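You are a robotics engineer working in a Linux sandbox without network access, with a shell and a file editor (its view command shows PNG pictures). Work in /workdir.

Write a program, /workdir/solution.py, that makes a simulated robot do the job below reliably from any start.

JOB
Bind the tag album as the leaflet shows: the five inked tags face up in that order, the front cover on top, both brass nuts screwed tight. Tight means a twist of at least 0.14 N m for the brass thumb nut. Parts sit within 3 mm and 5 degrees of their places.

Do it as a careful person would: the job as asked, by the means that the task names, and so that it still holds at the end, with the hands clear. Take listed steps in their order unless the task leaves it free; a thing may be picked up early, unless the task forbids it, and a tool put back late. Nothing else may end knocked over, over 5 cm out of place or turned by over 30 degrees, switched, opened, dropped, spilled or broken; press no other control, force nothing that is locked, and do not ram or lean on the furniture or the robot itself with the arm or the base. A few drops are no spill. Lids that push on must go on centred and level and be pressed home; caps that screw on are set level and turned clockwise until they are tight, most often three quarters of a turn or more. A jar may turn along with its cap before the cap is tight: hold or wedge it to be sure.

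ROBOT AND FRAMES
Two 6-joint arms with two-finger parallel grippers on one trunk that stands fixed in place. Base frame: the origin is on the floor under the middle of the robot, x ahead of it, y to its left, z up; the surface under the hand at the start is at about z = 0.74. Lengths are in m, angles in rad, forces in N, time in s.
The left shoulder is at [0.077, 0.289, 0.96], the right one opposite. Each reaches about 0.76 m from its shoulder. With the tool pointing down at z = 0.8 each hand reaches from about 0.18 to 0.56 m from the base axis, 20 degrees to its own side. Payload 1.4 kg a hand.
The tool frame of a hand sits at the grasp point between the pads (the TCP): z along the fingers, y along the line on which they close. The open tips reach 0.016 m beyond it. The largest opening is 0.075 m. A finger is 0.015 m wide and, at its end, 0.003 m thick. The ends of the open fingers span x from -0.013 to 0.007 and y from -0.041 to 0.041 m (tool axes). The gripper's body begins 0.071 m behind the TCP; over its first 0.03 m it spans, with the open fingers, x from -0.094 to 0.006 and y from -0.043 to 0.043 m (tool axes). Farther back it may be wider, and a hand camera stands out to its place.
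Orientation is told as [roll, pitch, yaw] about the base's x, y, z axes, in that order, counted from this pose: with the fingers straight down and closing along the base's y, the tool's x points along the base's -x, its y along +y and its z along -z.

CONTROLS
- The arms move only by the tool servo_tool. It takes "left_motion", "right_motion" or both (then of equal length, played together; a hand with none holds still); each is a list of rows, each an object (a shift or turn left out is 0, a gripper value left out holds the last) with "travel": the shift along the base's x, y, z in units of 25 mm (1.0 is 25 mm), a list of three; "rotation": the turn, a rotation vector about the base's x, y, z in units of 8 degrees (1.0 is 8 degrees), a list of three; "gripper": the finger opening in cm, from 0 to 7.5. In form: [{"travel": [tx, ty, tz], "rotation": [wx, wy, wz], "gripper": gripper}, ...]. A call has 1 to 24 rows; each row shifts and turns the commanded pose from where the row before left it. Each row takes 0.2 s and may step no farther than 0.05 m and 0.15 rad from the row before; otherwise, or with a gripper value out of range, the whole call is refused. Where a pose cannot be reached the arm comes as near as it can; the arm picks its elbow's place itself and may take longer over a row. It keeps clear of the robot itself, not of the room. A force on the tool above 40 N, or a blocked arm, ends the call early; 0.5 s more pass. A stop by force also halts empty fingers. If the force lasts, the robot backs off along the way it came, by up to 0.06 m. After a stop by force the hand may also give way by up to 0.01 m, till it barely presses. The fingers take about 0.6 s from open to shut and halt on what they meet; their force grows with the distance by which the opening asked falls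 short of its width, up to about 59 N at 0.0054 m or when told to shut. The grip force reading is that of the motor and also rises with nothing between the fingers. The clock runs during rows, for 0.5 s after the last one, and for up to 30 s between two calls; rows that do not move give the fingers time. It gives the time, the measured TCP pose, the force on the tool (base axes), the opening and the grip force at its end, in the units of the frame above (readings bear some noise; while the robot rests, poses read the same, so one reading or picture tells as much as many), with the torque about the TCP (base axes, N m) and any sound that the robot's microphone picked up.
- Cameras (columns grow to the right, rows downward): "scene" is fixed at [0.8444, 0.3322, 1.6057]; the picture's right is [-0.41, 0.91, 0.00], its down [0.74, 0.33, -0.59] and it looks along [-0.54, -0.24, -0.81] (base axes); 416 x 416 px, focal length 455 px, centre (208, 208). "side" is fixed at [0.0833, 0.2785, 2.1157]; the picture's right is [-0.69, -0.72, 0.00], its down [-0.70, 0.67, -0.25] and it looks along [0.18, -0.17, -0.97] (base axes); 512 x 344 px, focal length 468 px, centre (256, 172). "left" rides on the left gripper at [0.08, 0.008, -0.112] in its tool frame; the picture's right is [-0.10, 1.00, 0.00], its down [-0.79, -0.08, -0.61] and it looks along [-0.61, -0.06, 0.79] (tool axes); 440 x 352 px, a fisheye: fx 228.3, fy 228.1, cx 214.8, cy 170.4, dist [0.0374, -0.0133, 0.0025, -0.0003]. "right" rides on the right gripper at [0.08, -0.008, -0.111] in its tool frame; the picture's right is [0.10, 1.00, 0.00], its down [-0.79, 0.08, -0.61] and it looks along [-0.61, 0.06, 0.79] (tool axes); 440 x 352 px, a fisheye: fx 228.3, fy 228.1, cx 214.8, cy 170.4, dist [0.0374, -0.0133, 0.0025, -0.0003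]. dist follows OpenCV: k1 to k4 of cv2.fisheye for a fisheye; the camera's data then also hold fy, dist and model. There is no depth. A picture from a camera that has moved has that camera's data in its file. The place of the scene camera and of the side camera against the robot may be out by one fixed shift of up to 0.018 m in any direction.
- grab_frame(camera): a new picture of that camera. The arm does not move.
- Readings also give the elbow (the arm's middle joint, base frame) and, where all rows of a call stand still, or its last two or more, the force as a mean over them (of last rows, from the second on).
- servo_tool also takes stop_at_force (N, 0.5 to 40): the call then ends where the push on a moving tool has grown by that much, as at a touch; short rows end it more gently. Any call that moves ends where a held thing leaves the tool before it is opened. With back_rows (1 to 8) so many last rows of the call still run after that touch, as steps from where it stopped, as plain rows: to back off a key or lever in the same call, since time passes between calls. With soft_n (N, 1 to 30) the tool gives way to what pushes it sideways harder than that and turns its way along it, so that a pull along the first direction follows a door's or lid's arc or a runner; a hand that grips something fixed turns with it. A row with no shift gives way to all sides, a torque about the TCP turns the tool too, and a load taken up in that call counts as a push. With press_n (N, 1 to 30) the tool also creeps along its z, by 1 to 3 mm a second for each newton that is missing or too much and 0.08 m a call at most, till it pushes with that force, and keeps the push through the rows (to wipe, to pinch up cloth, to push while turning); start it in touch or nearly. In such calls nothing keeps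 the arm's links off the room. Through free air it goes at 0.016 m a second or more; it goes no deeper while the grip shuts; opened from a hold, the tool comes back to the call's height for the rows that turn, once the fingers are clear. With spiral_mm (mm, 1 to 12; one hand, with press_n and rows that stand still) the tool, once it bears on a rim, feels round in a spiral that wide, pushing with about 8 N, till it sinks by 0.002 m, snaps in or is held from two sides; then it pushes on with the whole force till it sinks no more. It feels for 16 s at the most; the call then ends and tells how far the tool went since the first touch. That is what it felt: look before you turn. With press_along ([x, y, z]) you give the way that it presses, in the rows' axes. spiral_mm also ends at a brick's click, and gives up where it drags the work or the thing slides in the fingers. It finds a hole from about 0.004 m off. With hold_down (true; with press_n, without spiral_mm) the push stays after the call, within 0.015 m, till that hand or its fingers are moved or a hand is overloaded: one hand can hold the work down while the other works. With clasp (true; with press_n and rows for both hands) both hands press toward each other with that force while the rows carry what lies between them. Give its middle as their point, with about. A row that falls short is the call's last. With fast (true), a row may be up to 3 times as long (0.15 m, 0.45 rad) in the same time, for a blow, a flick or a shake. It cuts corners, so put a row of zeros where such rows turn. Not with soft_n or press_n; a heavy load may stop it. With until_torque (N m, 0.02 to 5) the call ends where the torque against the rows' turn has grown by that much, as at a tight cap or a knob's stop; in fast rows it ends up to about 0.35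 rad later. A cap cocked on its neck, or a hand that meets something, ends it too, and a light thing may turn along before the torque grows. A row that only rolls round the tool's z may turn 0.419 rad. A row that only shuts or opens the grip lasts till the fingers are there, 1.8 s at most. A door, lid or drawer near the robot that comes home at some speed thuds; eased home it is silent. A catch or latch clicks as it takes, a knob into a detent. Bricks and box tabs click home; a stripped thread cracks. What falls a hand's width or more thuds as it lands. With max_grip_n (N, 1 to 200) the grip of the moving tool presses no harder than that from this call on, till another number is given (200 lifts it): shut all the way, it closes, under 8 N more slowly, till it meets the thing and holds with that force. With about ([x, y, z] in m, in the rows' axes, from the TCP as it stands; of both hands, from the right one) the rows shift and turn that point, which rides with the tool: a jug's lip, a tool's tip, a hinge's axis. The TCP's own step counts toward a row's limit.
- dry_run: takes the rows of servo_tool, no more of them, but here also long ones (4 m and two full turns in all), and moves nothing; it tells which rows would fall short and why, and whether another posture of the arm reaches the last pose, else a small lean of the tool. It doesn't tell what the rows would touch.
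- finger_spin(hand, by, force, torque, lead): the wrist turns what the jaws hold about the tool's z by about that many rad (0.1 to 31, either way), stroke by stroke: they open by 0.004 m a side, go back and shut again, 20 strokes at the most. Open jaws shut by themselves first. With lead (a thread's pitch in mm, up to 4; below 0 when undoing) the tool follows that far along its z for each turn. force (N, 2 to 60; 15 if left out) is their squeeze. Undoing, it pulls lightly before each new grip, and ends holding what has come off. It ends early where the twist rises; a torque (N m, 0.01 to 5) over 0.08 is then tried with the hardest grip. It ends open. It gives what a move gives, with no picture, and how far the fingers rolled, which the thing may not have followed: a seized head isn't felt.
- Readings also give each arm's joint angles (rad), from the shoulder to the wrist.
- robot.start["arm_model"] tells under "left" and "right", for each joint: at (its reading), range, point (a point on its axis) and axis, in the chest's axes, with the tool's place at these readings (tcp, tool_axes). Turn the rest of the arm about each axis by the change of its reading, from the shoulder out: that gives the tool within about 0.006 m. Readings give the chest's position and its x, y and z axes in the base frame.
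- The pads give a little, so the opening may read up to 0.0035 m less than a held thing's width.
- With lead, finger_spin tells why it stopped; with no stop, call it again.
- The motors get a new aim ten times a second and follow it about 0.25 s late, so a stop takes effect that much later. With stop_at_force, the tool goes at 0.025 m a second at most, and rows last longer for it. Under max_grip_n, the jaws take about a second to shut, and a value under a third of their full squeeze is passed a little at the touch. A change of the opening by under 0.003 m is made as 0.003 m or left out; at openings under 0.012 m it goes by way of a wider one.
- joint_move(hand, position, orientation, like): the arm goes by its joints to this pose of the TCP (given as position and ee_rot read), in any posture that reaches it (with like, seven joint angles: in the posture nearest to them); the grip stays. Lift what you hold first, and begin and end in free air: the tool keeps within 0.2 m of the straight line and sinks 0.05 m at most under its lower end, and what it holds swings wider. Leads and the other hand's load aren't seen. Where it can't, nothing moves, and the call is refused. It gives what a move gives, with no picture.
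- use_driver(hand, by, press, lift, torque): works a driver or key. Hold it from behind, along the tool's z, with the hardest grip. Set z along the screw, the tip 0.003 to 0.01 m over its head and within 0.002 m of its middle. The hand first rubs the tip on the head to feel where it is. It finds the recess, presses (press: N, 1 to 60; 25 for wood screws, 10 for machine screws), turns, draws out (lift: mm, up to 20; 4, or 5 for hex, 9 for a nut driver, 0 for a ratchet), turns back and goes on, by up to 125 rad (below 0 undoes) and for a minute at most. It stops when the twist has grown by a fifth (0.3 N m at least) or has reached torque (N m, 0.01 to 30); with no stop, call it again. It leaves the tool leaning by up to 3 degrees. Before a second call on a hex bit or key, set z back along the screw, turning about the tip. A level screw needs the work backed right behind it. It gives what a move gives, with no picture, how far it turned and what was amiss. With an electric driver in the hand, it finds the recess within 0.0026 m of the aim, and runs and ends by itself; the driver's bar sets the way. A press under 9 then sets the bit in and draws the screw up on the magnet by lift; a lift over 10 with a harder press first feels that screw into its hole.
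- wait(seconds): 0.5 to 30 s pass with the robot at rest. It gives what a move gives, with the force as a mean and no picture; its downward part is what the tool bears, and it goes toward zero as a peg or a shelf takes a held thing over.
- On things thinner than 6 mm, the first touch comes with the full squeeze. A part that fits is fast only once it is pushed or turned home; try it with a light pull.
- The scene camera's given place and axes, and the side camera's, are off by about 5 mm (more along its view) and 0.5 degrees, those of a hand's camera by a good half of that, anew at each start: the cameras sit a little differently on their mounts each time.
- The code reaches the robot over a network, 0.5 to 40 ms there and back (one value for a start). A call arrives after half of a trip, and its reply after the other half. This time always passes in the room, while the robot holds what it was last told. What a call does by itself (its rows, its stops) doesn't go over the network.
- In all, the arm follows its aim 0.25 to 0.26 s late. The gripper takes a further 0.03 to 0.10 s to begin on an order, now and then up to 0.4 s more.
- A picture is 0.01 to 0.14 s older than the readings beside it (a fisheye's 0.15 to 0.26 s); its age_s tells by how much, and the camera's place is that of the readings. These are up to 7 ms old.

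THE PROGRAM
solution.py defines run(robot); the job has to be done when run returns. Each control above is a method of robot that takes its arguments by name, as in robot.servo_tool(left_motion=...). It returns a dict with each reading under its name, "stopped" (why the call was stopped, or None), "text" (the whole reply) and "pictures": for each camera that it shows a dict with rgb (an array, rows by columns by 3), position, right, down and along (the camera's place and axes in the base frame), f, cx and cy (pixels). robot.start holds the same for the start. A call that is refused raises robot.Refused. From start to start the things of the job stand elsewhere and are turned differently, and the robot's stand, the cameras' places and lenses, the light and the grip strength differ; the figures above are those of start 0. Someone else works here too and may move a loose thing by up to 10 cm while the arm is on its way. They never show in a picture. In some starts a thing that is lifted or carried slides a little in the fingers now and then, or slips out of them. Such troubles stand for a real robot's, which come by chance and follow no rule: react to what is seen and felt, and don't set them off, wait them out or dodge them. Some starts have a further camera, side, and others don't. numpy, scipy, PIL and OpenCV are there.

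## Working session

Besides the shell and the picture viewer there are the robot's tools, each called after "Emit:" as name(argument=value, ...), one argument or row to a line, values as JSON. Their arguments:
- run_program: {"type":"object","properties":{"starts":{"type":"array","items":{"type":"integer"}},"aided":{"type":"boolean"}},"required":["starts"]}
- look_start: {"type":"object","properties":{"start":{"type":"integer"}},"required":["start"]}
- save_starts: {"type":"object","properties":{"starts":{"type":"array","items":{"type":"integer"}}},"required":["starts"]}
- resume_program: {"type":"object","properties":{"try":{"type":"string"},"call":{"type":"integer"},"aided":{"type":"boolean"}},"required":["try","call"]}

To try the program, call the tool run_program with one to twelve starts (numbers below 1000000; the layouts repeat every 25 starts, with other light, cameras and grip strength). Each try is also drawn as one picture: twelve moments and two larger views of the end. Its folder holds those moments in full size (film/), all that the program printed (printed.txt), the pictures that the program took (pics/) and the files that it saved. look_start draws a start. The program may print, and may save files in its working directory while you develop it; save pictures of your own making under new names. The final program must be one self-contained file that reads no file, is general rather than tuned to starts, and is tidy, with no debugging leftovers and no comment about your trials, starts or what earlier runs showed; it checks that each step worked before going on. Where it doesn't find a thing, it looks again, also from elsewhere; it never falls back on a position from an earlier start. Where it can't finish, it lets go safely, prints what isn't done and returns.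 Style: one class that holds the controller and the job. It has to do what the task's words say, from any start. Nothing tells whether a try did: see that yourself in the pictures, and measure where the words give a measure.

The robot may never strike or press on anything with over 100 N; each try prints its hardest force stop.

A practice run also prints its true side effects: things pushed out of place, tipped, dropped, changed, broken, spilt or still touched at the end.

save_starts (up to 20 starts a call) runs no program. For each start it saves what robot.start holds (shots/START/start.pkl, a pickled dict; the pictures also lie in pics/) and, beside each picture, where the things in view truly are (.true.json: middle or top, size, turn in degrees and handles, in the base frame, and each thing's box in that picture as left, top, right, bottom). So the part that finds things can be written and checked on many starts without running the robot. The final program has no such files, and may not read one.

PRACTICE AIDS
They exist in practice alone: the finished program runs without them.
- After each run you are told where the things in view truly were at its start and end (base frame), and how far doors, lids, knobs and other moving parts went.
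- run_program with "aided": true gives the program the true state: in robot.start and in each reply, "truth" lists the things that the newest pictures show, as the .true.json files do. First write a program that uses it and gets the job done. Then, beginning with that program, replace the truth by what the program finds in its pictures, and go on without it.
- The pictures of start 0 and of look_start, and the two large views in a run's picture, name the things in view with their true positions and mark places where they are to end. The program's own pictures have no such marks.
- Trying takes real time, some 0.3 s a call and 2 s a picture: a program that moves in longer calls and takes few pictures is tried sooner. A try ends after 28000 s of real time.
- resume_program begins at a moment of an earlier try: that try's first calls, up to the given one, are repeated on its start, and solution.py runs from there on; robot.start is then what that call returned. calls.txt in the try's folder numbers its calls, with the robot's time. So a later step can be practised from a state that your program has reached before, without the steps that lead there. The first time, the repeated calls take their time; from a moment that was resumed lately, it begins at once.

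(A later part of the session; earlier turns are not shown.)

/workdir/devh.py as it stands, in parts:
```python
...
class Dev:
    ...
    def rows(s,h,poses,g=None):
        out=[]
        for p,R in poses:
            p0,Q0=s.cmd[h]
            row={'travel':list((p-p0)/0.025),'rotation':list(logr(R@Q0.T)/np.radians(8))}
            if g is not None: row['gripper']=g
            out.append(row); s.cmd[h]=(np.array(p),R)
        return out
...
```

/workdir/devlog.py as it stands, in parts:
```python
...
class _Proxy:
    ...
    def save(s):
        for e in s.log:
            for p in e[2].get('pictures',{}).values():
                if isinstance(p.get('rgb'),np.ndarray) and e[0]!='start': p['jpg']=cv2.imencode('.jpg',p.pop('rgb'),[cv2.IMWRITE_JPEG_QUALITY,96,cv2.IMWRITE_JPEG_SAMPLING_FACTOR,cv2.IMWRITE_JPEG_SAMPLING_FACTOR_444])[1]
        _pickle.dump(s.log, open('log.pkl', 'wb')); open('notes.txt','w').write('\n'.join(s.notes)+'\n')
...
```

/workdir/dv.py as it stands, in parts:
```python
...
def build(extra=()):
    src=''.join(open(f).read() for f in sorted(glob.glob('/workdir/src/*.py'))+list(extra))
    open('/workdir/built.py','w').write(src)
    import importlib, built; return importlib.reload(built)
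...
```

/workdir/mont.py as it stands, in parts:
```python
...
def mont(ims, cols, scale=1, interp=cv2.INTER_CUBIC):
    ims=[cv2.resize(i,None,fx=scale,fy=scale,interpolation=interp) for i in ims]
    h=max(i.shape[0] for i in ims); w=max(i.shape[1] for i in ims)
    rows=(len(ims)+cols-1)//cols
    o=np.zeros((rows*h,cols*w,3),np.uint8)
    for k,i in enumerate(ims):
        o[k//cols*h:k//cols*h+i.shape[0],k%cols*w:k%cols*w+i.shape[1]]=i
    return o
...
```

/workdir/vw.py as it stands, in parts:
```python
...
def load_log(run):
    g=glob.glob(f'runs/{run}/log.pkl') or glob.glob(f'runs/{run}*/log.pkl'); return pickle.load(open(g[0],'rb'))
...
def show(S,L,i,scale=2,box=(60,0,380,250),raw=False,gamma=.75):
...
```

Emit:
run_program(
  starts=[0,1,2,3,4,5,6,7,8,10],
  aided=true,
)

```text
start 0: the program ran to its end; ended at 237 s after 128 calls; force stops 0; side effects: none; picture: runs/030_start0/film.png
truly, at the start (base frame, m): album back middle [0.459, -0.012, 0.755], turned 113.0 degrees; blue album tag middle [0.346, 0.252, 0.757], turned -86.0 degrees; green album tag middle [0.483, 0.263, 0.757], turned -86.0 degrees; yellow album tag middle [0.352, 0.167, 0.757], turned -86.0 degrees; orange album tag middle [0.339, 0.338, 0.757], turned -86.0 degrees; pink album tag middle [0.363, -0.149, 0.757], turned -101.0 degrees; album front cover middle [0.347, -0.234, 0.758], turned -101.0 degrees; brass thumb nut middle [0.49, -0.189, 0.754], turned 150.0 degrees; brass thumb nut middle [0.458, -0.246, 0.754], turned 79.0 degrees; album tag board middle [0.407, 0.257, 0.748], turned -86.0 degrees; album cover board middle [0.407, -0.246, 0.748], turned -101.0 degrees; album leaflet middle [0.725, 0.075, 0.873], turned -94.0 degrees
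truly, at the end (base frame, m): album back middle [0.387, -0.005, 0.755], turned -95.0 degrees; blue album tag middle [0.385, -0.04, 0.746], turned 87.0 degrees; green album tag middle [0.483, 0.263, 0.757], turned -86.0 degrees; yellow album tag middle [0.352, 0.167, 0.757], turned -86.0 degrees; orange album tag middle [0.339, 0.338, 0.757], turned -86.0 degrees; pink album tag middle [0.363, -0.149, 0.757], turned -101.0 degrees; album front cover middle [0.347, -0.234, 0.758], turned -101.0 degrees; brass thumb nut middle [0.49, -0.189, 0.754], turned 150.0 degrees; brass thumb nut middle [0.458, -0.246, 0.754], turned 79.0 degrees; album cover board middle [0.407, -0.246, 0.748], turned -101.0 degrees; album tag board middle [0.407, 0.257, 0.748], turned -86.0 degrees; album leaflet middle [0.725, 0.075, 0.873], turned -94.0 degrees
Mishap: dropped album back.
Mishap: dropped blue tag.
Mishap: the fingers missed the blue tag.
Mishap: the blue tag is no longer where it was.
Traceback (most recent call last):
  File "solution.py", line 1383, in guarded
    try: job(p)
         ~~~^^^
  File "solution.py", line 1412, in job
    b.run()
    ~~~~~^^
  File "solution.py", line 1335, in run
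    if not all(self.persist(*step) for step in self.steps()):
           ~~~^^^^^^^^^^^^^^^^^^^^^^^^^^^^^^^^^^^^^^^^^^^^^^
  File "solution.py", line 1335, in <genexpr>
    if not all(self.persist(*step) for step in self.steps()):
               ~~~~~~~~~~~~^^^^^^^
  File "solution.py", line 1367, in persist
    s.say('==',step.__name__,*a); return AlbumBinder.persist(s,step,*a)
                                         ~~~~~~~~~~~~~~~~~~~^^^^^^^^^^^
  File "solution.py", line 1320, in persist
    step(*arguments)
    ~~~~^^^^^^^^^^^^
  File "solution.py", line 1182, in add_leaf
    if self.held() or self.origin.name != name or not self.covers_album(name):
                                                      ~~~~~~~~~~~~~~~~~^^^^^^
  File "solution.py", line 1147, in covers_album
    self.locate(name)
    ~~~~~~~~~~~^^^^^^
  File "solution.py", line 874, in locate
    x, y = self.hints[name][:2, 3]
           ~~~~~~~~~~^^^^^^
KeyError: 'blue tag'
calls 129 pictures 51 cpu 29

start 1: the program ran to its end; ended at 622 s after 508 calls; force stops 0; side effects: none; picture: runs/030_start1/film.png
truly, at the start (base frame, m): album back middle [0.489, 0.073, 0.755], turned -8.0 degrees; blue album tag middle [0.488, 0.315, 0.757], turned -90.0 degrees; green album tag middle [0.626, 0.315, 0.757], turned -90.0 degrees; yellow album tag middle [0.488, 0.229, 0.757], turned -90.0 degrees; orange album tag middle [0.488, 0.401, 0.757], turned -90.0 degrees; pink album tag middle [0.491, -0.118, 0.757], turned -79.0 degrees; album front cover middle [0.508, -0.202, 0.758], turned -79.0 degrees; brass thumb nut middle [0.602, -0.102, 0.754], turned 101.0 degrees; brass thumb nut middle [0.616, -0.171, 0.754], turned 101.0 degrees; album tag board middle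 [0.55, 0.315, 0.748], turned -90.0 degrees; album cover board middle [0.569, -0.19, 0.748], turned -79.0 degrees
truly, at the end (base frame, m): album back middle [0.425, 0.043, 0.755], turned -90.0 degrees; blue album tag middle [0.425, 0.042, 0.747], turned -90.0 degrees; green album tag middle [0.425, 0.042, 0.75], turned -90.0 degrees; yellow album tag middle [0.429, 0.026, 0.752], turned -91.0 degrees; orange album tag middle [0.488, 0.401, 0.757], turned -90.0 degrees; pink album tag middle [0.491, -0.118, 0.757], turned -79.0 degrees; album front cover middle [0.508, -0.202, 0.758], turned -79.0 degrees; brass thumb nut middle [0.602, -0.102, 0.754], turned 101.0 degrees; brass thumb nut middle [0.616, -0.171, 0.754], turned 101.0 degrees; album tag board middle [0.55, 0.315, 0.748], turned -90.0 degrees; album cover board middle [0.569, -0.19, 0.748], turned -79.0 degrees
Mishap: dropped green tag.
Mishap: dropped yellow tag.
Mishap: the hand does not come to rest at the yellow tag.
Mishap: the hand does not come to rest at the yellow tag.
Mishap: the hand does not come to rest at the yellow tag.
Mishap: the hand does not come to rest at the yellow tag.
Mishap: the hand does not come to rest at the yellow tag.
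Mishap: the hand does not come to rest at the yellow tag.
Mishap: the hand does not come to rest at the yellow tag.
Mishap: the hand does not come to rest at the yellow tag.
Mishap: the hand does not come to rest at the yellow tag.
Not done: yellow tag, orange tag, pink tag, front cover, first nut, second nut.
calls 509 pictures 229 cpu 56

start 2: the program ran to its end; ended at 520 s after 423 calls; force stops 0; side effects: none; picture: runs/030_start2/film.png
truly, at the start (base frame, m): album back middle [0.394, 0.023, 0.755], turned -46.0 degrees; blue album tag middle [0.36, 0.294, 0.757], turned -103.0 degrees; green album tag middle [0.495, 0.263, 0.757], turned -103.0 degrees; yellow album tag middle [0.341, 0.21, 0.757], turned -103.0 degrees; orange album tag middle [0.379, 0.378, 0.757], turned -103.0 degrees; pink album tag middle [0.359, -0.132, 0.757], turned -97.0 degrees; album front cover middle [0.348, -0.217, 0.758], turned -97.0 degrees; brass thumb nut middle [0.469, -0.152, 0.754], turned 83.0 degrees; brass thumb nut middle [0.46, -0.222, 0.754], turned 83.0 degrees; album cover board middle [0.409, -0.225, 0.748], turned -97.0 degrees; album tag board middle [0.421, 0.28, 0.748], turned -103.0 degrees
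truly, at the end (base frame, m): album back middle [0.436, 0.022, 0.755], turned -91.0 degrees; blue album tag middle [0.438, 0.009, 0.747], turned -92.0 degrees; green album tag middle [0.495, 0.263, 0.757], turned -103.0 degrees; yellow album tag middle [0.341, 0.21, 0.757], turned -103.0 degrees; orange album tag middle [0.379, 0.378, 0.757], turned -103.0 degrees; pink album tag middle [0.359, -0.132, 0.757], turned -97.0 degrees; album front cover middle [0.348, -0.217, 0.758], turned -97.0 degrees; brass thumb nut middle [0.469, -0.152, 0.754], turned 83.0 degrees; brass thumb nut middle [0.46, -0.222, 0.754], turned 83.0 degrees; album tag board middle [0.421, 0.28, 0.748], turned -103.0 degrees; album cover board middle [0.409, -0.225, 0.748], turned -97.0 degrees
Mishap: dropped blue tag.
Mishap: the hand does not come to rest at the blue tag.
Mishap: the hand does not come to rest at the blue tag.
Mishap: the hand does not come to rest at the blue tag.
Mishap: the hand does not come to rest at the blue tag.
Mishap: the hand does not come to rest at the blue tag.
Mishap: the hand does not come to rest at the blue tag.
Mishap: the hand does not come to rest at the blue tag.
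Mishap: the hand does not come to rest at the blue tag.
Mishap: the hand does not come to rest at the blue tag.
Not done: blue tag, green tag, yellow tag, orange tag, pink tag, front cover, first nut, second nut.
calls 424 pictures 188 cpu 46

start 3: the program ran to its end; ended at 540 s after 413 calls; force stops 0; side effects: none; picture: runs/030_start3/film.png
truly, at the start (base frame, m): album back middle [0.485, 0.03, 0.755], turned -139.0 degrees; blue album tag middle [0.35, 0.269, 0.757], turned -92.0 degrees; green album tag middle [0.488, 0.263, 0.757], turned -92.0 degrees; yellow album tag middle [0.346, 0.183, 0.757], turned -92.0 degrees; orange album tag middle [0.353, 0.355, 0.757], turned -92.0 degrees; pink album tag middle [0.365, -0.101, 0.757], turned -96.0 degrees; album front cover middle [0.355, -0.186, 0.758], turned -96.0 degrees; brass thumb nut middle [0.475, -0.119, 0.754], turned 84.0 degrees; brass thumb nut middle [0.468, -0.188, 0.754], turned 84.0 degrees; album tag board middle [0.412, 0.267, 0.748], turned -92.0 degrees; album cover board middle [0.417, -0.193, 0.748], turned -96.0 degrees; album leaflet middle [0.736, 0.136, 0.873], turned -96.0 degrees
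truly, at the end (base frame, m): album back middle [0.43, 0.032, 0.755], turned -98.0 degrees; blue album tag middle [0.431, 0.02, 0.747], turned -99.0 degrees; green album tag middle [0.488, 0.263, 0.757], turned -92.0 degrees; yellow album tag middle [0.346, 0.183, 0.757], turned -92.0 degrees; orange album tag middle [0.353, 0.355, 0.757], turned -92.0 degrees; pink album tag middle [0.365, -0.101, 0.757], turned -96.0 degrees; album front cover middle [0.355, -0.186, 0.758], turned -96.0 degrees; brass thumb nut middle [0.475, -0.119, 0.754], turned 84.0 degrees; brass thumb nut middle [0.468, -0.188, 0.754], turned 84.0 degrees; album tag board middle [0.412, 0.267, 0.748], turned -92.0 degrees; album cover board middle [0.417, -0.193, 0.748], turned -96.0 degrees
Mishap: dropped blue tag.
Mishap: the hand does not come to rest at the blue tag.
Mishap: the hand does not come to rest at the blue tag.
Mishap: the hand does not come to rest at the blue tag.
Mishap: the hand does not come to rest at the blue tag.
Mishap: the hand does not come to rest at the blue tag.
Mishap: the hand does not come to rest at the blue tag.
Mishap: the hand does not come to rest at the blue tag.
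Mishap: the hand does not come to rest at the blue tag.
Mishap: the hand does not come to rest at the blue tag.
Not done: blue tag, green tag, yellow tag, orange tag, pink tag, front cover, first nut, second nut.
calls 414 pictures 184 cpu 47

start 4: the program ran to its end; ended at 316 s after 214 calls; force stops 0; side effects: none; picture: runs/030_start4/film.png
truly, at the start (base frame, m): album back middle [0.462, -0.103, 0.755], turned 89.0 degrees; blue album tag middle [0.44, 0.213, 0.757], turned -88.0 degrees; green album tag middle [0.578, 0.217, 0.757], turned -88.0 degrees; yellow album tag middle [0.443, 0.127, 0.757], turned -88.0 degrees; orange album tag middle [0.438, 0.299, 0.757], turned -88.0 degrees; pink album tag middle [0.416, -0.256, 0.757], turned -85.0 degrees; album front cover middle [0.424, -0.342, 0.758], turned -85.0 degrees; brass thumb nut middle [0.515, -0.24, 0.754], turned -104.0 degrees; brass thumb nut middle [0.531, -0.306, 0.754], turned 80.0 degrees; album tag board middle [0.502, 0.215, 0.748], turned -88.0 degrees; album cover board middle [0.486, -0.336, 0.748], turned -85.0 degrees
truly, at the end (base frame, m): album back middle [0.387, -0.029, 0.755], turned -90.0 degrees; blue album tag middle [0.387, -0.035, 0.761], turned -89.0 degrees; green album tag middle [0.578, 0.217, 0.757], turned -89.0 degrees; yellow album tag middle [0.411, -0.03, 0.761], turned -90.0 degrees; orange album tag middle [0.438, 0.3, 0.757], turned -89.0 degrees; pink album tag middle [0.416, -0.256, 0.757], turned -85.0 degrees; album front cover middle [0.424, -0.342, 0.758], turned -85.0 degrees; brass thumb nut middle [0.515, -0.24, 0.754], turned -104.0 degrees; brass thumb nut middle [0.531, -0.306, 0.754], turned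 80.0 degrees; album tag board middle [0.502, 0.215, 0.748], turned -89.0 degrees; album cover board middle [0.486, -0.336, 0.748], turned -85.0 degrees; album leaflet middle [0.836, 0.029, 0.873], turned -102.0 degrees
Mishap: dropped blue tag.
Mishap: the blue tag is not where it was.
Mishap: the left arm stopped early (stopped in row 8 (left hand): the held thing left the tool; the commanded pose is now the measured one).
Mishap: the blue tag is no longer where it was.
Traceback (most recent call last):
  File "solution.py", line 1383, in guarded
    try: job(p)
         ~~~^^^
  File "solution.py", line 1412, in job
    b.run()
    ~~~~~^^
  File "solution.py", line 1335, in run
    if not all(self.persist(*step) for step in self.steps()):
           ~~~^^^^^^^^^^^^^^^^^^^^^^^^^^^^^^^^^^^^^^^^^^^^^^
  File "solution.py", line 1335, in <genexpr>
    if not all(self.persist(*step) for step in self.steps()):
               ~~~~~~~~~~~~^^^^^^^
  File "solution.py", line 1367, in persist
    s.say('==',step.__name__,*a); return AlbumBinder.persist(s,step,*a)
                                         ~~~~~~~~~~~~~~~~~~~^^^^^^^^^^^
  File "solution.py", line 1320, in persist
    step(*arguments)
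    ~~~~^^^^^^^^^^^^
  File "solution.py", line 1182, in add_leaf
    if self.held() or self.origin.name != name or not self.covers_album(name):
                                                      ~~~~~~~~~~~~~~~~~^^^^^^
  File "solution.py", line 1147, in covers_album
    self.locate(name)
    ~~~~~~~~~~~^^^^^^
  File "solution.py", line 874, in locate
    x, y = self.hints[name][:2, 3]
           ~~~~~~~~~~^^^^^^
KeyError: 'blue tag'
calls 215 pictures 94 cpu 36

start 5: the program ran to its end; ended at 476 s after 387 calls; force stops 0; side effects: none; picture: runs/030_start5/film.png
truly, at the start (base frame, m): album back middle [0.394, -0.055, 0.755], turned -101.0 degrees; blue album tag middle [0.348, 0.189, 0.757], turned -79.0 degrees; green album tag middle [0.483, 0.217, 0.757], turned -79.0 degrees; yellow album tag middle [0.365, 0.105, 0.757], turned -79.0 degrees; orange album tag middle [0.331, 0.274, 0.757], turned -79.0 degrees; pink album tag middle [0.37, -0.242, 0.757], turned -97.0 degrees; album front cover middle [0.36, -0.327, 0.758], turned -97.0 degrees; brass thumb nut middle [0.481, -0.261, 0.754], turned 83.0 degrees; brass thumb nut middle [0.483, -0.315, 0.754], turned 160.0 degrees; album tag board middle [0.408, 0.202, 0.748], turned -79.0 degrees; album cover board middle [0.422, -0.335, 0.748], turned -97.0 degrees; album leaflet middle [0.696, -0.079, 0.873], turned -85.0 degrees
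truly, at the end (base frame, m): album back middle [0.45, -0.016, 0.755], turned -104.0 degrees; blue album tag middle [0.449, -0.029, 0.747], turned -103.0 degrees; green album tag middle [0.483, 0.217, 0.757], turned -79.0 degrees; yellow album tag middle [0.365, 0.105, 0.757], turned -79.0 degrees; orange album tag middle [0.331, 0.274, 0.757], turned -79.0 degrees; pink album tag middle [0.37, -0.242, 0.757], turned -97.0 degrees; album front cover middle [0.36, -0.327, 0.758], turned -97.0 degrees; brass thumb nut middle [0.481, -0.261, 0.754], turned 83.0 degrees; brass thumb nut middle [0.483, -0.315, 0.754], turned 160.0 degrees; album cover board middle [0.422, -0.335, 0.748], turned -97.0 degrees; album tag board middle [0.408, 0.202, 0.748], turned -79.0 degrees
Mishap: dropped blue tag.
Mishap: the hand does not come to rest at the blue tag.
Mishap: the hand does not come to rest at the blue tag.
Mishap: the hand does not come to rest at the blue tag.
Mishap: the hand does not come to rest at the blue tag.
Mishap: the hand does not come to rest at the blue tag.
Mishap: the hand does not come to rest at the blue tag.
Mishap: the hand does not come to rest at the blue tag.
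Mishap: the hand does not come to rest at the blue tag.
Mishap: the hand does not come to rest at the blue tag.
Not done: blue tag, green tag, yellow tag, orange tag, pink tag, front cover, first nut, second nut.
calls 388 pictures 173 cpu 46

start 6: the program ran to its end; ended at 184 s after 99 calls; force stops 0; side effects: none; picture: runs/030_start6/film.png
truly, at the start (base frame, m): album back middle [0.321, 0.014, 0.755], turned 68.0 degrees; blue album tag middle [0.31, 0.25, 0.757], turned -90.0 degrees; green album tag middle [0.448, 0.249, 0.757], turned -90.0 degrees; yellow album tag middle [0.31, 0.164, 0.757], turned -90.0 degrees; orange album tag middle [0.311, 0.336, 0.757], turned -90.0 degrees; pink album tag middle [0.335, -0.189, 0.757], turned -89.0 degrees; album front cover middle [0.336, -0.275, 0.758], turned -89.0 degrees; brass thumb nut middle [0.447, -0.193, 0.754], turned 91.0 degrees; brass thumb nut middle [0.448, -0.263, 0.754], turned 91.0 degrees; album tag board middle [0.372, 0.25, 0.748], turned -90.0 degrees; album cover board middle [0.398, -0.274, 0.748], turned -89.0 degrees; album leaflet middle [0.664, 0.106, 0.873], turned -77.0 degrees
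truly, at the end (base frame, m): album back middle [0.374, -0.04, 0.755], turned -92.0 degrees; blue album tag middle [0.368, -0.037, 0.762], turned -92.0 degrees; green album tag middle [0.448, 0.249, 0.757], turned -90.0 degrees; yellow album tag middle [0.31, 0.164, 0.757], turned -90.0 degrees; orange album tag middle [0.311, 0.336, 0.757], turned -90.0 degrees; pink album tag middle [0.335, -0.189, 0.757], turned -89.0 degrees; album front cover middle [0.336, -0.275, 0.758], turned -89.0 degrees; brass thumb nut middle [0.447, -0.193, 0.754], turned 91.0 degrees; brass thumb nut middle [0.448, -0.263, 0.754], turned 91.0 degrees; album leaflet middle [0.664, 0.106, 0.873], turned -77.0 degrees; album tag board middle [0.372, 0.25, 0.748], turned -90.0 degrees; album cover board middle [0.398, -0.274, 0.748], turned -89.0 degrees
Mishap: dropped blue tag.
Mishap: the blue tag is no longer where it was.
Traceback (most recent call last):
  File "solution.py", line 1383, in guarded
    try: job(p)
         ~~~^^^
  File "solution.py", line 1412, in job
    b.run()
    ~~~~~^^
  File "solution.py", line 1335, in run
    if not all(self.persist(*step) for step in self.steps()):
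           ~~~^^^^^^^^^^^^^^^^^^^^^^^^^^^^^^^^^^^^^^^^^^^^^^
  File "solution.py", line 1335, in <genexpr>
    if not all(self.persist(*step) for step in self.steps()):
               ~~~~~~~~~~~~^^^^^^^
  File "solution.py", line 1367, in persist
    s.say('==',step.__name__,*a); return AlbumBinder.persist(s,step,*a)
                                         ~~~~~~~~~~~~~~~~~~~^^^^^^^^^^^
  File "solution.py", line 1320, in persist
    step(*arguments)
    ~~~~^^^^^^^^^^^^
  File "solution.py", line 1182, in add_leaf
    if self.held() or self.origin.name != name or not self.covers_album(name):
                                                      ~~~~~~~~~~~~~~~~~^^^^^^
  File "solution.py", line 1147, in covers_album
    self.locate(name)
    ~~~~~~~~~~~^^^^^^
  File "solution.py", line 874, in locate
    x, y = self.hints[name][:2, 3]
           ~~~~~~~~~~^^^^^^
KeyError: 'blue tag'
calls 100 pictures 43 cpu 32

start 7: the program ran to its end; ended at 181 s after 95 calls; force stops 0; side effects: none; picture: runs/030_start7/film.png
truly, at the start (base frame, m): album back middle [0.495, -0.047, 0.755], turned 106.0 degrees; blue album tag middle [0.509, 0.211, 0.757], turned -89.0 degrees; green album tag middle [0.647, 0.213, 0.757], turned -89.0 degrees; yellow album tag middle [0.51, 0.125, 0.757], turned -89.0 degrees; orange album tag middle [0.507, 0.297, 0.757], turned -89.0 degrees; pink album tag middle [0.523, -0.247, 0.757], turned -87.0 degrees; album front cover middle [0.526, -0.333, 0.758], turned -87.0 degrees; brass thumb nut middle [0.635, -0.248, 0.754], turned 93.0 degrees; brass thumb nut middle [0.638, -0.318, 0.754], turned 93.0 degrees; album cover board middle [0.588, -0.33, 0.748], turned -87.0 degrees
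truly, at the end (base frame, m): album back middle [0.431, -0.083, 0.755], turned -91.0 degrees; blue album tag middle [0.44, -0.045, 0.758], turned -91.0 degrees; green album tag middle [0.647, 0.213, 0.757], turned -89.0 degrees; yellow album tag middle [0.51, 0.125, 0.757], turned -89.0 degrees; orange album tag middle [0.507, 0.297, 0.757], turned -89.0 degrees; pink album tag middle [0.523, -0.247, 0.757], turned -87.0 degrees; album front cover middle [0.526, -0.333, 0.758], turned -87.0 degrees; brass thumb nut middle [0.635, -0.248, 0.754], turned 93.0 degrees; brass thumb nut middle [0.638, -0.318, 0.754], turned 93.0 degrees; album cover board middle [0.588, -0.33, 0.748], turned -87.0 degrees; album tag board middle [0.571, 0.212, 0.748], turned -89.0 degrees; album leaflet middle [0.847, -0.064, 0.873], turned -91.0 degrees
Mishap: dropped blue tag.
Mishap: the blue tag is no longer where it was.
Traceback (most recent call last):
  File "solution.py", line 1383, in guarded
    try: job(p)
         ~~~^^^
  File "solution.py", line 1412, in job
    b.run()
    ~~~~~^^
  File "solution.py", line 1335, in run
    if not all(self.persist(*step) for step in self.steps()):
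           ~~~^^^^^^^^^^^^^^^^^^^^^^^^^^^^^^^^^^^^^^^^^^^^^^
  File "solution.py", line 1335, in <genexpr>
    if not all(self.persist(*step) for step in self.steps()):
               ~~~~~~~~~~~~^^^^^^^
  File "solution.py", line 1367, in persist
    s.say('==',step.__name__,*a); return AlbumBinder.persist(s,step,*a)
                                         ~~~~~~~~~~~~~~~~~~~^^^^^^^^^^^
  File "solution.py", line 1320, in persist
    step(*arguments)
    ~~~~^^^^^^^^^^^^
  File "solution.py", line 1182, in add_leaf
    if self.held() or self.origin.name != name or not self.covers_album(name):
                                                      ~~~~~~~~~~~~~~~~~^^^^^^
  File "solution.py", line 1147, in covers_album
    self.locate(name)
    ~~~~~~~~~~~^^^^^^
  File "solution.py", line 874, in locate
    x, y = self.hints[name][:2, 3]
           ~~~~~~~~~~^^^^^^
KeyError: 'blue tag'
calls 96 pictures 40 cpu 25

start 8: the program ran to its end; ended at 515 s after 367 calls; force stops 0; side effects: none; picture: runs/030_start8/film.png
truly, at the start (base frame, m): album back middle [0.411, 0.06, 0.755], turned 80.0 degrees; blue album tag middle [0.345, 0.259, 0.757], turned -86.0 degrees; green album tag middle [0.483, 0.268, 0.757], turned -86.0 degrees; yellow album tag middle [0.35, 0.174, 0.757], turned -86.0 degrees; orange album tag middle [0.339, 0.345, 0.757], turned -86.0 degrees; pink album tag middle [0.372, -0.163, 0.757], turned -89.0 degrees; album front cover middle [0.374, -0.249, 0.758], turned -89.0 degrees; brass thumb nut middle [0.485, -0.167, 0.754], turned 91.0 degrees; brass thumb nut middle [0.491, -0.218, 0.754], turned 152.0 degrees; album tag board middle [0.407, 0.263, 0.748], turned -86.0 degrees; album cover board middle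 [0.436, -0.248, 0.748], turned -89.0 degrees
truly, at the end (base frame, m): album back middle [0.383, -0.036, 0.755], turned -89.0 degrees; blue album tag middle [0.369, 0.061, 0.741], turned -89.0 degrees; green album tag middle [0.483, 0.268, 0.757], turned -86.0 degrees; yellow album tag middle [0.35, 0.174, 0.757], turned -86.0 degrees; orange album tag middle [0.339, 0.345, 0.757], turned -86.0 degrees; pink album tag middle [0.372, -0.163, 0.757], turned -89.0 degrees; album front cover middle [0.374, -0.249, 0.758], turned -89.0 degrees; brass thumb nut middle [0.485, -0.167, 0.754], turned 91.0 degrees; brass thumb nut middle [0.491, -0.218, 0.754], turned 152.0 degrees; album tag board middle [0.407, 0.263, 0.748], turned -86.0 degrees; album cover board middle [0.436, -0.248, 0.748], turned -89.0 degrees
Mishap: the left arm stopped early (out of reach).
Mishap: dropped blue tag.
Mishap: the hand does not come to rest at the blue tag.
Mishap: the hand does not come to rest at the blue tag.
Mishap: the hand does not come to rest at the blue tag.
Mishap: the hand does not come to rest at the blue tag.
Mishap: the left arm stopped early (out of reach).
Mishap: the hand does not come to rest at the blue tag.
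Mishap: the hand does not come to rest at the blue tag.
Mishap: the hand does not come to rest at the blue tag.
Not done: blue tag, green tag, yellow tag, orange tag, pink tag, front cover, first nut, second nut.
calls 368 pictures 156 cpu 51

start 10: the program ran to its end; ended at 480 s after 346 calls; force stops 0; side effects: none; picture: runs/030_start10/film.png
truly, at the start (base frame, m): album back middle [0.338, 0.039, 0.755], turned 64.0 degrees; blue album tag middle [0.35, 0.258, 0.757], turned -86.0 degrees; green album tag middle [0.487, 0.269, 0.757], turned -86.0 degrees; yellow album tag middle [0.356, 0.172, 0.757], turned -86.0 degrees; orange album tag middle [0.343, 0.344, 0.757], turned -86.0 degrees; pink album tag middle [0.358, -0.155, 0.757], turned -87.0 degrees; album front cover middle [0.363, -0.241, 0.758], turned -87.0 degrees; brass thumb nut middle [0.485, -0.159, 0.754], turned -46.0 degrees; brass thumb nut middle [0.474, -0.225, 0.754], turned 93.0 degrees; album tag board middle [0.411, 0.263, 0.748], turned -86.0 degrees; album cover board middle [0.425, -0.238, 0.748], turned -87.0 degrees; album leaflet middle [0.689, 0.007, 0.873], turned -93.0 degrees
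truly, at the end (base frame, m): album back middle [0.394, -0.03, 0.755], turned -88.0 degrees; blue album tag middle [0.374, 0.076, 0.741], turned -87.0 degrees; green album tag middle [0.487, 0.269, 0.757], turned -86.0 degrees; yellow album tag middle [0.356, 0.172, 0.757], turned -86.0 degrees; orange album tag middle [0.343, 0.344, 0.757], turned -86.0 degrees; pink album tag middle [0.358, -0.155, 0.757], turned -87.0 degrees; album front cover middle [0.363, -0.241, 0.758], turned -87.0 degrees; brass thumb nut middle [0.485, -0.159, 0.754], turned -46.0 degrees; brass thumb nut middle [0.474, -0.225, 0.754], turned 93.0 degrees; album cover board middle [0.425, -0.238, 0.748], turned -87.0 degrees; album tag board middle [0.411, 0.263, 0.748], turned -86.0 degrees
Mishap: dropped blue tag.
Mishap: the hand does not come to rest at the blue tag.
Mishap: the hand does not come to rest at the blue tag.
Mishap: the left arm stopped early (out of reach).
Mishap: the hand does not come to rest at the blue tag.
Mishap: the hand does not come to rest at the blue tag.
Mishap: the hand does not come to rest at the blue tag.
Mishap: the hand does not come to rest at the blue tag.
Mishap: the left arm stopped early (out of reach).
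Mishap: the hand does not come to rest at the blue tag.
Not done: blue tag, green tag, yellow tag, orange tag, pink tag, front cover, first nut, second nut.
calls 347 pictures 150 cpu 51
```

```bash
cd /workdir && export OMP_NUM_THREADS=1; for s in 0 1 2 3 4 5 6 7 8 10; do echo "== $s"; grep -n "DROP" runs/030_start$s/notes.txt | cut -c1-100; done; python - <<'EOF'
from vw import *
S=build(); ims=[]
for s in (0,1,2,4,6,7,8,10,3):
    L=load_log(f'030_start{s}'); N=[l.split() for l in open(f'runs/030_start{s}/notes.txt')]
    i=[int(w[0]) for w in N if 'DROP' in w and 'album' not in w][-1]
    j=min(k for k in range(i+3,len(L)) if L[k][0]=='grab_frame' and isinstance(L[k][3],dict))
    n=[w for w in N if 'DROP' in w][-1][4]
    print(s,j,[(t['name'],t['centre'],t['yaw'],t['tilt']) for t in L[j][2]['truth'] if n in t['name'] or 'back' in t['name']])
    ims.append(show(S,L,j,2.2,(100,0,340,170)))
save('v/a.png',mont(ims,3))
EOF
```

```text
== 0
39:46 98s r DROP album back [410.3   8.9 804.4]
49:77 147s l DROP blue tag [397.8  -1.9 794.7]
== 1
60:104 156s l DROP green tag [544.8 221.6 807.2]
82:168 237s l DROP yellow tag [416.1  42.8 789.2]
== 2
45:79 122s l DROP blue tag [385.7  -5.1 791.6]
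== 3
39:74 126s l DROP blue tag [378.3   5.9 788.3]
== 4
40:72 139s l DROP blue tag [405.9 138.8 810.2]
== 5
31:49 95s l DROP blue tag [387.4 -61.3 790.8]
== 6
51:82 154s l DROP blue tag [376.7 -20.2 822.2]
== 7
37:74 140s l DROP blue tag [450.2 -36.1 819.6]
== 8
38:42 91s l DROP album back [343.6 -15.4 808.6]
54:91 164s l DROP blue tag [367.6  64.9 818.1]
== 10
45:70 126s l DROP blue tag [366.1  72.1 818.9]
0 84 [('album back', [0.386, -0.012, 0.755], -94.0, 0), ('blue album tag', [0.386, -0.01, 0.76], -94.0, 27)]
1 175 [('album back', [0.423, 0.045, 0.755], -88.0, 0), ('yellow album tag', [0.427, 0.03, 0.752], -90.0, 0)]
2 86 [('album back', [0.393, 0.001, 0.755], -88.0, 0), ('blue album tag', [0.395, -0.011, 0.747], -89.0, 0)]
4 79 [('album back', [0.388, -0.029, 0.755], -91.0, 0), ('blue album tag', [0.419, 0.146, 0.76], -90.0, 0)]
6 88 [('album back', [0.374, -0.04, 0.755], -92.0, 0), ('blue album tag', [0.368, -0.037, 0.762], -92.0, 35)]
7 80 [('album back', [0.431, -0.083, 0.755], -91.0, 0), ('blue album tag', [0.44, -0.045, 0.758], -91.0, 38)]
8 97 [('album back', [0.383, -0.036, 0.755], -89.0, 0), ('blue album tag', [0.367, 0.061, 0.741], -89.0, 0)]
10 77 [('album back', [0.394, -0.03, 0.755], -88.0, 0), ('blue album tag', [0.374, 0.076, 0.741], -87.0, 0)]
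3 81 [('album back', [0.376, 0.004, 0.755], -91.0, 0), ('blue album tag', [0.378, -0.009, 0.747], -92.0, 0)]
```

View /workdir/v/a.png

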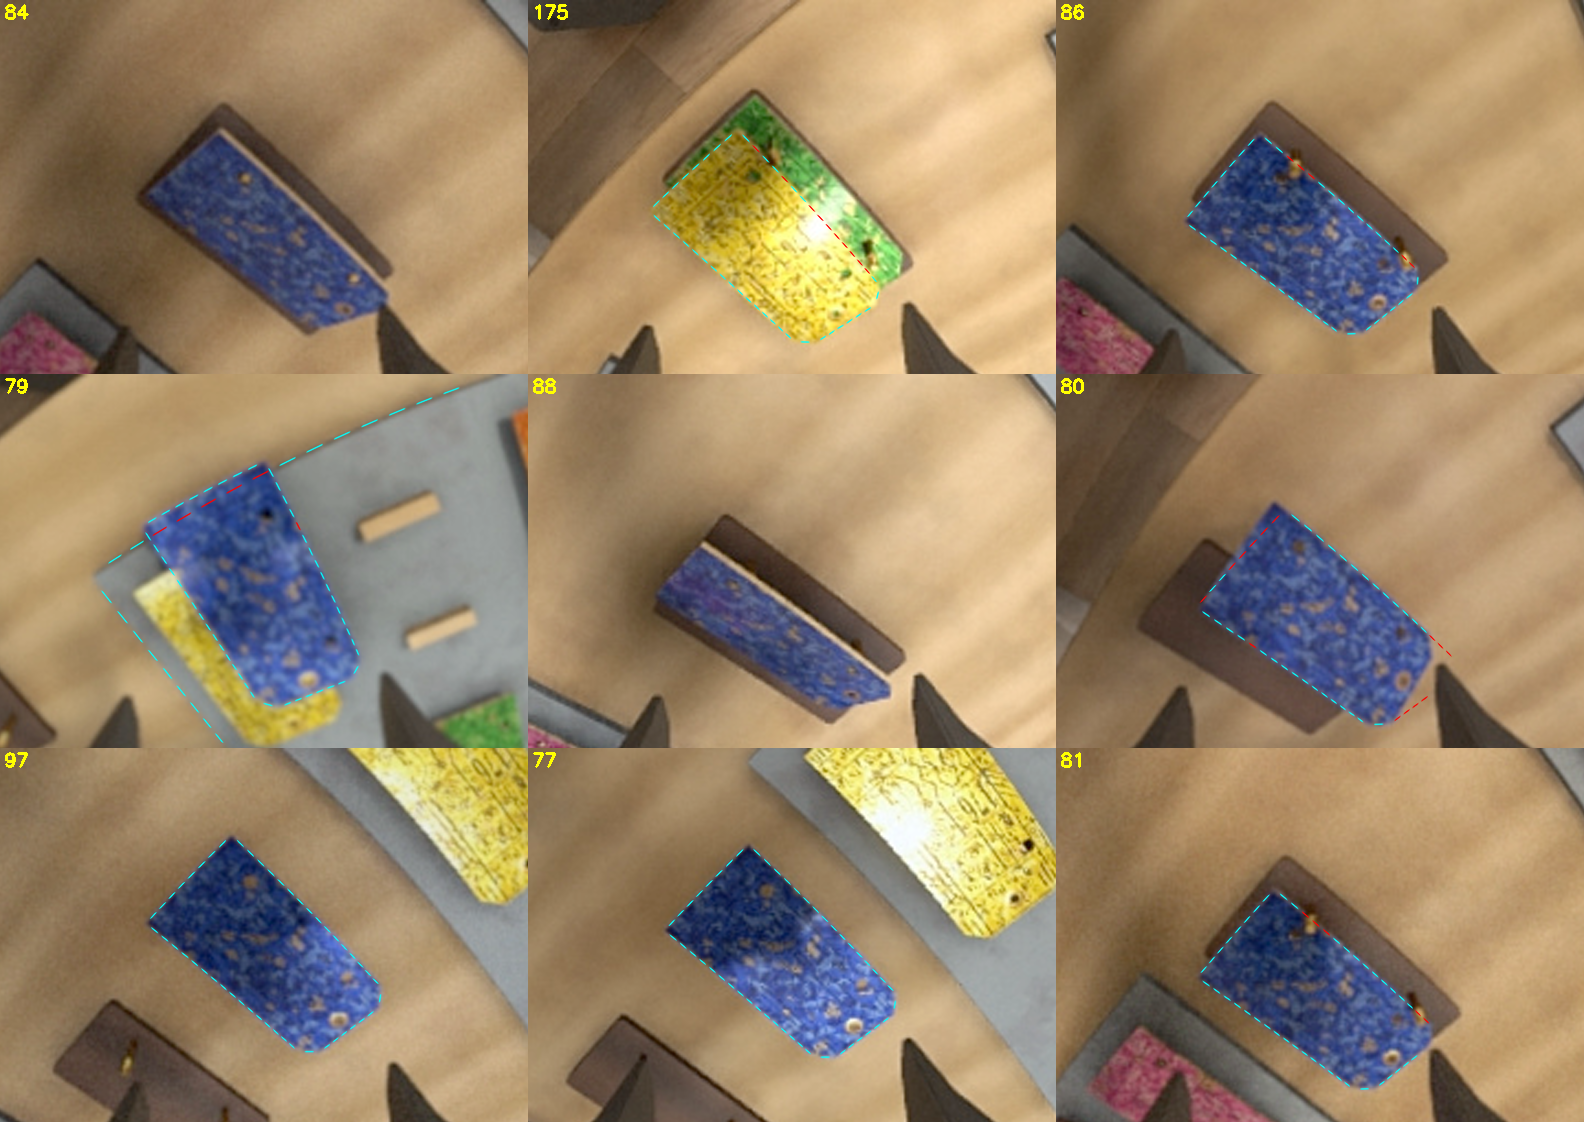

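```bash
cd /workdir && export OMP_NUM_THREADS=1; grep " ! " runs/030_start8/notes.txt runs/030_start10/notes.txt | cut -c1-330; awk '$1>=95 && $1<=130' runs/030_start8/notes.txt | cut -c1-150;  awk '$1>=25 && $1<=45' runs/030_start8/notes.txt | cut -c1-150; cat o1.py
```

```text
runs/030_start8/notes.txt:43 ! servo_tool None ["left hand out of reach, approached as far as the arm can: row 1 (row 1: the arm can't take that pose from this posture; short by 0.0 m and 0.052 rad)"]
runs/030_start8/notes.txt:248 ! servo_tool None ["left hand out of reach, approached as far as the arm can: row 1 (row 1: the arm can't take that pose from this posture; short by 0.0 m and 0.052 rad)"]
runs/030_start10/notes.txt:150 ! servo_tool None ["left hand out of reach, approached as far as the arm can: row 1 (row 1: the arm can't take that pose from this posture; short by 0.0 m and 0.052 rad)"]
runs/030_start10/notes.txt:304 ! servo_tool None ["left hand out of reach, approached as far as the arm can: row 1 (row 1: the arm can't take that pose from this posture; short by 0.0 m and 0.052 rad)"]
97 175s l try blue tag 0.6 48 1.0
99 179s l try album back 0.76 52 1.0
99 179s l signs 0.800095 0.05345708
101 183s l try blue tag 0.59 48 1.0
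102 185s l leaf grip 0 0.35 0.0034
108 192s l settle 0 3.06 [  1.9  -4.1  -3.2  -9.6 -12.8  -0.9]
110 194s l settle 1 3.04 [  1.9  -4.1  -3.2  -9.6 -12.5  -0.9]
112 195s l settle 2 3.03 [  1.9  -4.   -3.2 -11.2 -10.8  -1.1]
114 197s l settle 3 3.02 [  1.8  -4.   -3.2 -11.1 -10.9  -1. ]
116 199s l settle 4 3.0 [  1.8  -4.   -3.2 -10.7 -11.    0.4]
118 201s l settle 5 2.99 [  1.8  -3.9  -3.2 -11.3 -10.4  -0.3]
120 202s l settle 6 2.99 [  1.7  -4.   -3.2 -10.9 -11.2   2.4]
122 204s l settle 7 2.97 [  1.7  -3.9  -3.2 -11.4 -10.5   2.6]
124 206s l settle 8 2.97 [  1.7  -3.9  -3.2 -10.4 -11.2   2.7]
126 208s l settle 9 2.95 [  1.6  -3.9  -3.2 -10.9 -10.4   2.9]
128 210s l settle 10 2.95 [  1.6  -3.9  -3.2 -11.  -10.5   2.9]
130 211s l settle 11 2.96 [  1.7  -3.9  -3.2 -11.5 -10.    3. ]
27 64s l calibrate [-5.2  2.9  1.7] 0.46
27 64s l == add_leaf blue tag
29 67s l try album back 0.74 52 0.98
29 67s l signs 0.81917906 0.017953508
29 67s l shift 1 0.15 0.8999999999999997 [-0.  0.]
35 76s l settle 0 0.52 [-0.1  0.1 -1.  -0.4  2.6 -0.7]
36 77s l grip album back 0.0032 58.1
42 91s l DROP album back [343.6 -15.4 808.6]
43 ! servo_tool None ["left hand out of reach, approached as far as the arm can: row 1 (row 1: the arm can't take that pose from this posture; short b
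43 93s l MISHAP the left arm stopped early (out of reach)
from vw import *
import collections
for run in sorted(sum((glob.glob('runs/%s*'%a) for a in sys.argv[1:]),[])):
    L=pickle.load(open(run+'/log.pkl','rb')); k=0
    for i,(n,a,r,m) in enumerate(L):
        if n=='servo_tool' and ('out of reach' in r['text'] or r['stopped']):
            h='left' if 'left_motion' in a else 'right'; k+=1
            prev=[x[2] for x in L[:i] if 'left_position' in x[2]][-1]
            tgt=np.array(prev[h+'_position'])+sum(np.array(x['travel']) for x in a[h+'_motion'])*.025
            if k<=3: print(run[5:],i,h,np.round(prev[h+'_position'],2),'->',tgt.round(2),'at',np.round(r[h+'_position'],2),np.round(r[h+'_ee_rot'],2),r['stopped'],[l[:150] for l in r['text'].split('\n') if 'reach' in l])
```

```bash
cd /workdir && export OMP_NUM_THREADS=1; python - <<'EOF'
from vw import *
np.set_printoptions(precision=3)
for r,idx in (('030_start8',(42,43,246,248)),('030_start10',(148,150,302,304))):
    L=load_log(r)
    for i in idx:
        n,a,rep,_=L[i]; rows=a['left_motion']
        print(r,i,len(rows),'row1',np.array(rows[0]['travel'])*25,np.radians(np.array(rows[0]['rotation'])*8),rows[0].get('gripper'),'q',rep['left_joint angles'],rep['left_position'],rep['left_ee_rot'],rep['left_wrist_force'])
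print(L[0][2]['arm_model']['left']['range'])
EOF
```

```text
030_start8 42 4 row1 [-0.206 -0.122  0.013] [-0.001  0.    -0.007] None q [0.888, 0.752, 0.0, 1.454, 0.988, 1.429, -1.751] [0.3452, -0.0198, 0.8106] [-0.028, -0.148, -2.632] [3.6, -4.1, -1.0]
030_start8 43 3 row1 [0. 0. 0.] [0. 0. 0.] 1.1199999999999999 q [0.887, 0.756, 0.0, 1.452, 0.991, 1.431, -1.749] [0.3455, -0.0189, 0.81] [-0.032, -0.146, -2.63] [0.2, 1.1, -0.3]Traceback (most recent call last):
  File "<stdin>", line 6, in <module>
KeyError: 'left_motion'
```

```bash
cd /workdir && export OMP_NUM_THREADS=1; python - <<'EOF'
from vw import *
np.set_printoptions(precision=3)
for r,idx in (('030_start8',range(244,250)),('030_start10',range(146,152))):
    L=load_log(r)
    for i in idx:
        n,a,rep,_=L[i]
        if n!='servo_tool': print(i,n); continue
        rows=a['left_motion']
        print(r,i,len(rows),'row1',np.array(rows[0]['travel'])*25,np.radians(np.array(rows[0]['rotation'])*8),rows[0].get('gripper'),'q',rep['left_joint angles'],rep['left_position'],rep['left_ee_rot'],rep['left_wrist_force'])
print(L[0][2]['arm_model']['left']['range'])
print(L[150][2]['text'])
EOF
```

```text
244 grab_frame
030_start8 245 7 row1 [ -7.908  -0.075 -21.695] [-0.013  0.047  0.02 ] None q [0.684, 0.639, 0.0, 1.922, 0.353, 1.81, 0.691] [0.3651, 0.0666, 0.7566] [0.035, -0.326, 0.03] [-3.6, 6.6, 12.5]
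246 grab_frame
030_start8 247 7 row1 [ -8.348   0.223 -21.411] [0.017 0.025 0.015] None q [0.684, 0.641, 0.0, 1.918, 0.356, 1.812, 0.691] [0.3653, 0.0667, 0.7566] [0.036, -0.326, 0.028] [-4.5, 6.3, 13.2]
030_start8 248 3 row1 [0. 0. 0.] [0. 0. 0.] 7.5 q [0.681, 0.639, 0.0, 1.918, 0.361, 1.815, 0.689] [0.3658, 0.0686, 0.7574] [0.042, -0.328, 0.028] [0.2, 0.3, 2.0]
030_start8 249 3 row1 [0. 0. 0.] [0. 0. 0.] 7.5 q [0.681, 0.637, 0.0, 1.918, 0.361, 1.815, 0.689] [0.3658, 0.0686, 0.7574] [0.042, -0.328, 0.028] [-1.6, 0.5, 0.9]
146 grab_frame
030_start10 147 6 row1 [ -0.128   7.104 -20.185] [0.035 0.    0.021] None q [0.628, 0.642, 0.0, 1.92, 0.363, 1.765, 0.656] [0.3714, 0.0808, 0.7553] [0.017, -0.29, 0.047] [-4.6, 3.5, 11.2]
148 grab_frame
030_start10 149 6 row1 [ -0.843   6.891 -20.905] [0.036 0.001 0.021] None q [0.628, 0.642, 0.0, 1.92, 0.363, 1.765, 0.658] [0.3714, 0.0807, 0.7554] [0.017, -0.29, 0.047] [-2.6, 2.4, 11.8]
030_start10 150 3 row1 [0. 0. 0.] [0. 0. 0.] 7.5 q [0.628, 0.641, 0.0, 1.92, 0.37, 1.766, 0.654] [0.3703, 0.0814, 0.756] [0.023, -0.286, 0.042] [-1.6, 1.7, 2.2]
030_start10 151 3 row1 [0. 0. 0.] [0. 0. 0.] 7.5 q [0.628, 0.641, 0.0, 1.92, 0.37, 1.766, 0.654] [0.3703, 0.0814, 0.756] [0.023, -0.286, 0.042] [-0.3, 0.2, 1.4]
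[[-2.58309, 3.01942], [-1.53589, 2.05949], [0.0, 0.0], [0.03491, 3.05433], [-1.53589, 1.53589], [0.03491, 3.10669], [-2.05949, 2.05949]]
time_s: 227.4
left_position: [0.3703, 0.0814, 0.756]
left_ee_rot: [0.023, -0.286, 0.042]
left_wrist_force: [-1.6, 1.7, 2.2]
left_mean force: [-0.94, 0.97, 2.4]
left_moment: [-0.15, -0.05, -0.01]
left_width: 0.0748
left_gripper_force: 0.0
left_joint angles: [0.628, 0.641, 0.0, 1.92, 0.37, 1.766, 0.654]
left_elbow: [0.2039, 0.1949, 1.172]
left hand out of reach, approached as far as the arm can: row 1 (row 1: the arm can't take that pose from this posture; short by 0.0 m and 0.052 rad)
right_position: [0.3019, -0.467, 0.9286]
right_ee_rot: [0.003, -0.129, -0.579]
right_wrist_force: [-0.8, -0.9, -0.5]
right_mean force: [0.03, -0.05, -0.09]
right_moment: [-0.02, 0.01, 0.0]
right_width: 0.075
right_gripper_force: 0.0
right_joint angles: [-0.604, 0.15, 0.0, 1.855, 1.009, 1.566, -0.023]
right_elbow: [0.109, -0.3339, 1.2209]
left joints allow a turn about the tool's z of: [2.793, -1.396]
chest position: [-0.0001, -0.0, 0.96]
chest axes: [[1.0, 0.0, 0.0001], [0.0, 1.0, 0.0], [-0.0001, 0.0, 1.0]]
```

```bash
cd /workdir && grep -h -o "short by [0-9.]* m and [0-9.]* rad" runs/02[3-9]*/notes.txt runs/030*/notes.txt | sort | uniq -c | sort -rn | head; grep -l "can't take that pose" runs/*/notes.txt; grep -h "can't take that pose" runs/02*/notes.txt | cut -c1-260 | head
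```

```text
      5 short by 0.003 m and 0.0 rad
      4 short by 0.0 m and 0.052 rad
      3 short by 0.005 m and 0.0 rad
      3 short by 0.004 m and 0.0 rad
      2 short by 0.007 m and 0.017 rad
      2 short by 0.006 m and 0.017 rad
      2 short by 0.006 m and 0.0 rad
      2 short by 0.004 m and 0.017 rad
      1 short by 0.016 m and 0.035 rad
      1 short by 0.011 m and 0.017 rad
runs/030_start10/notes.txt
runs/030_start8/notes.txt
```

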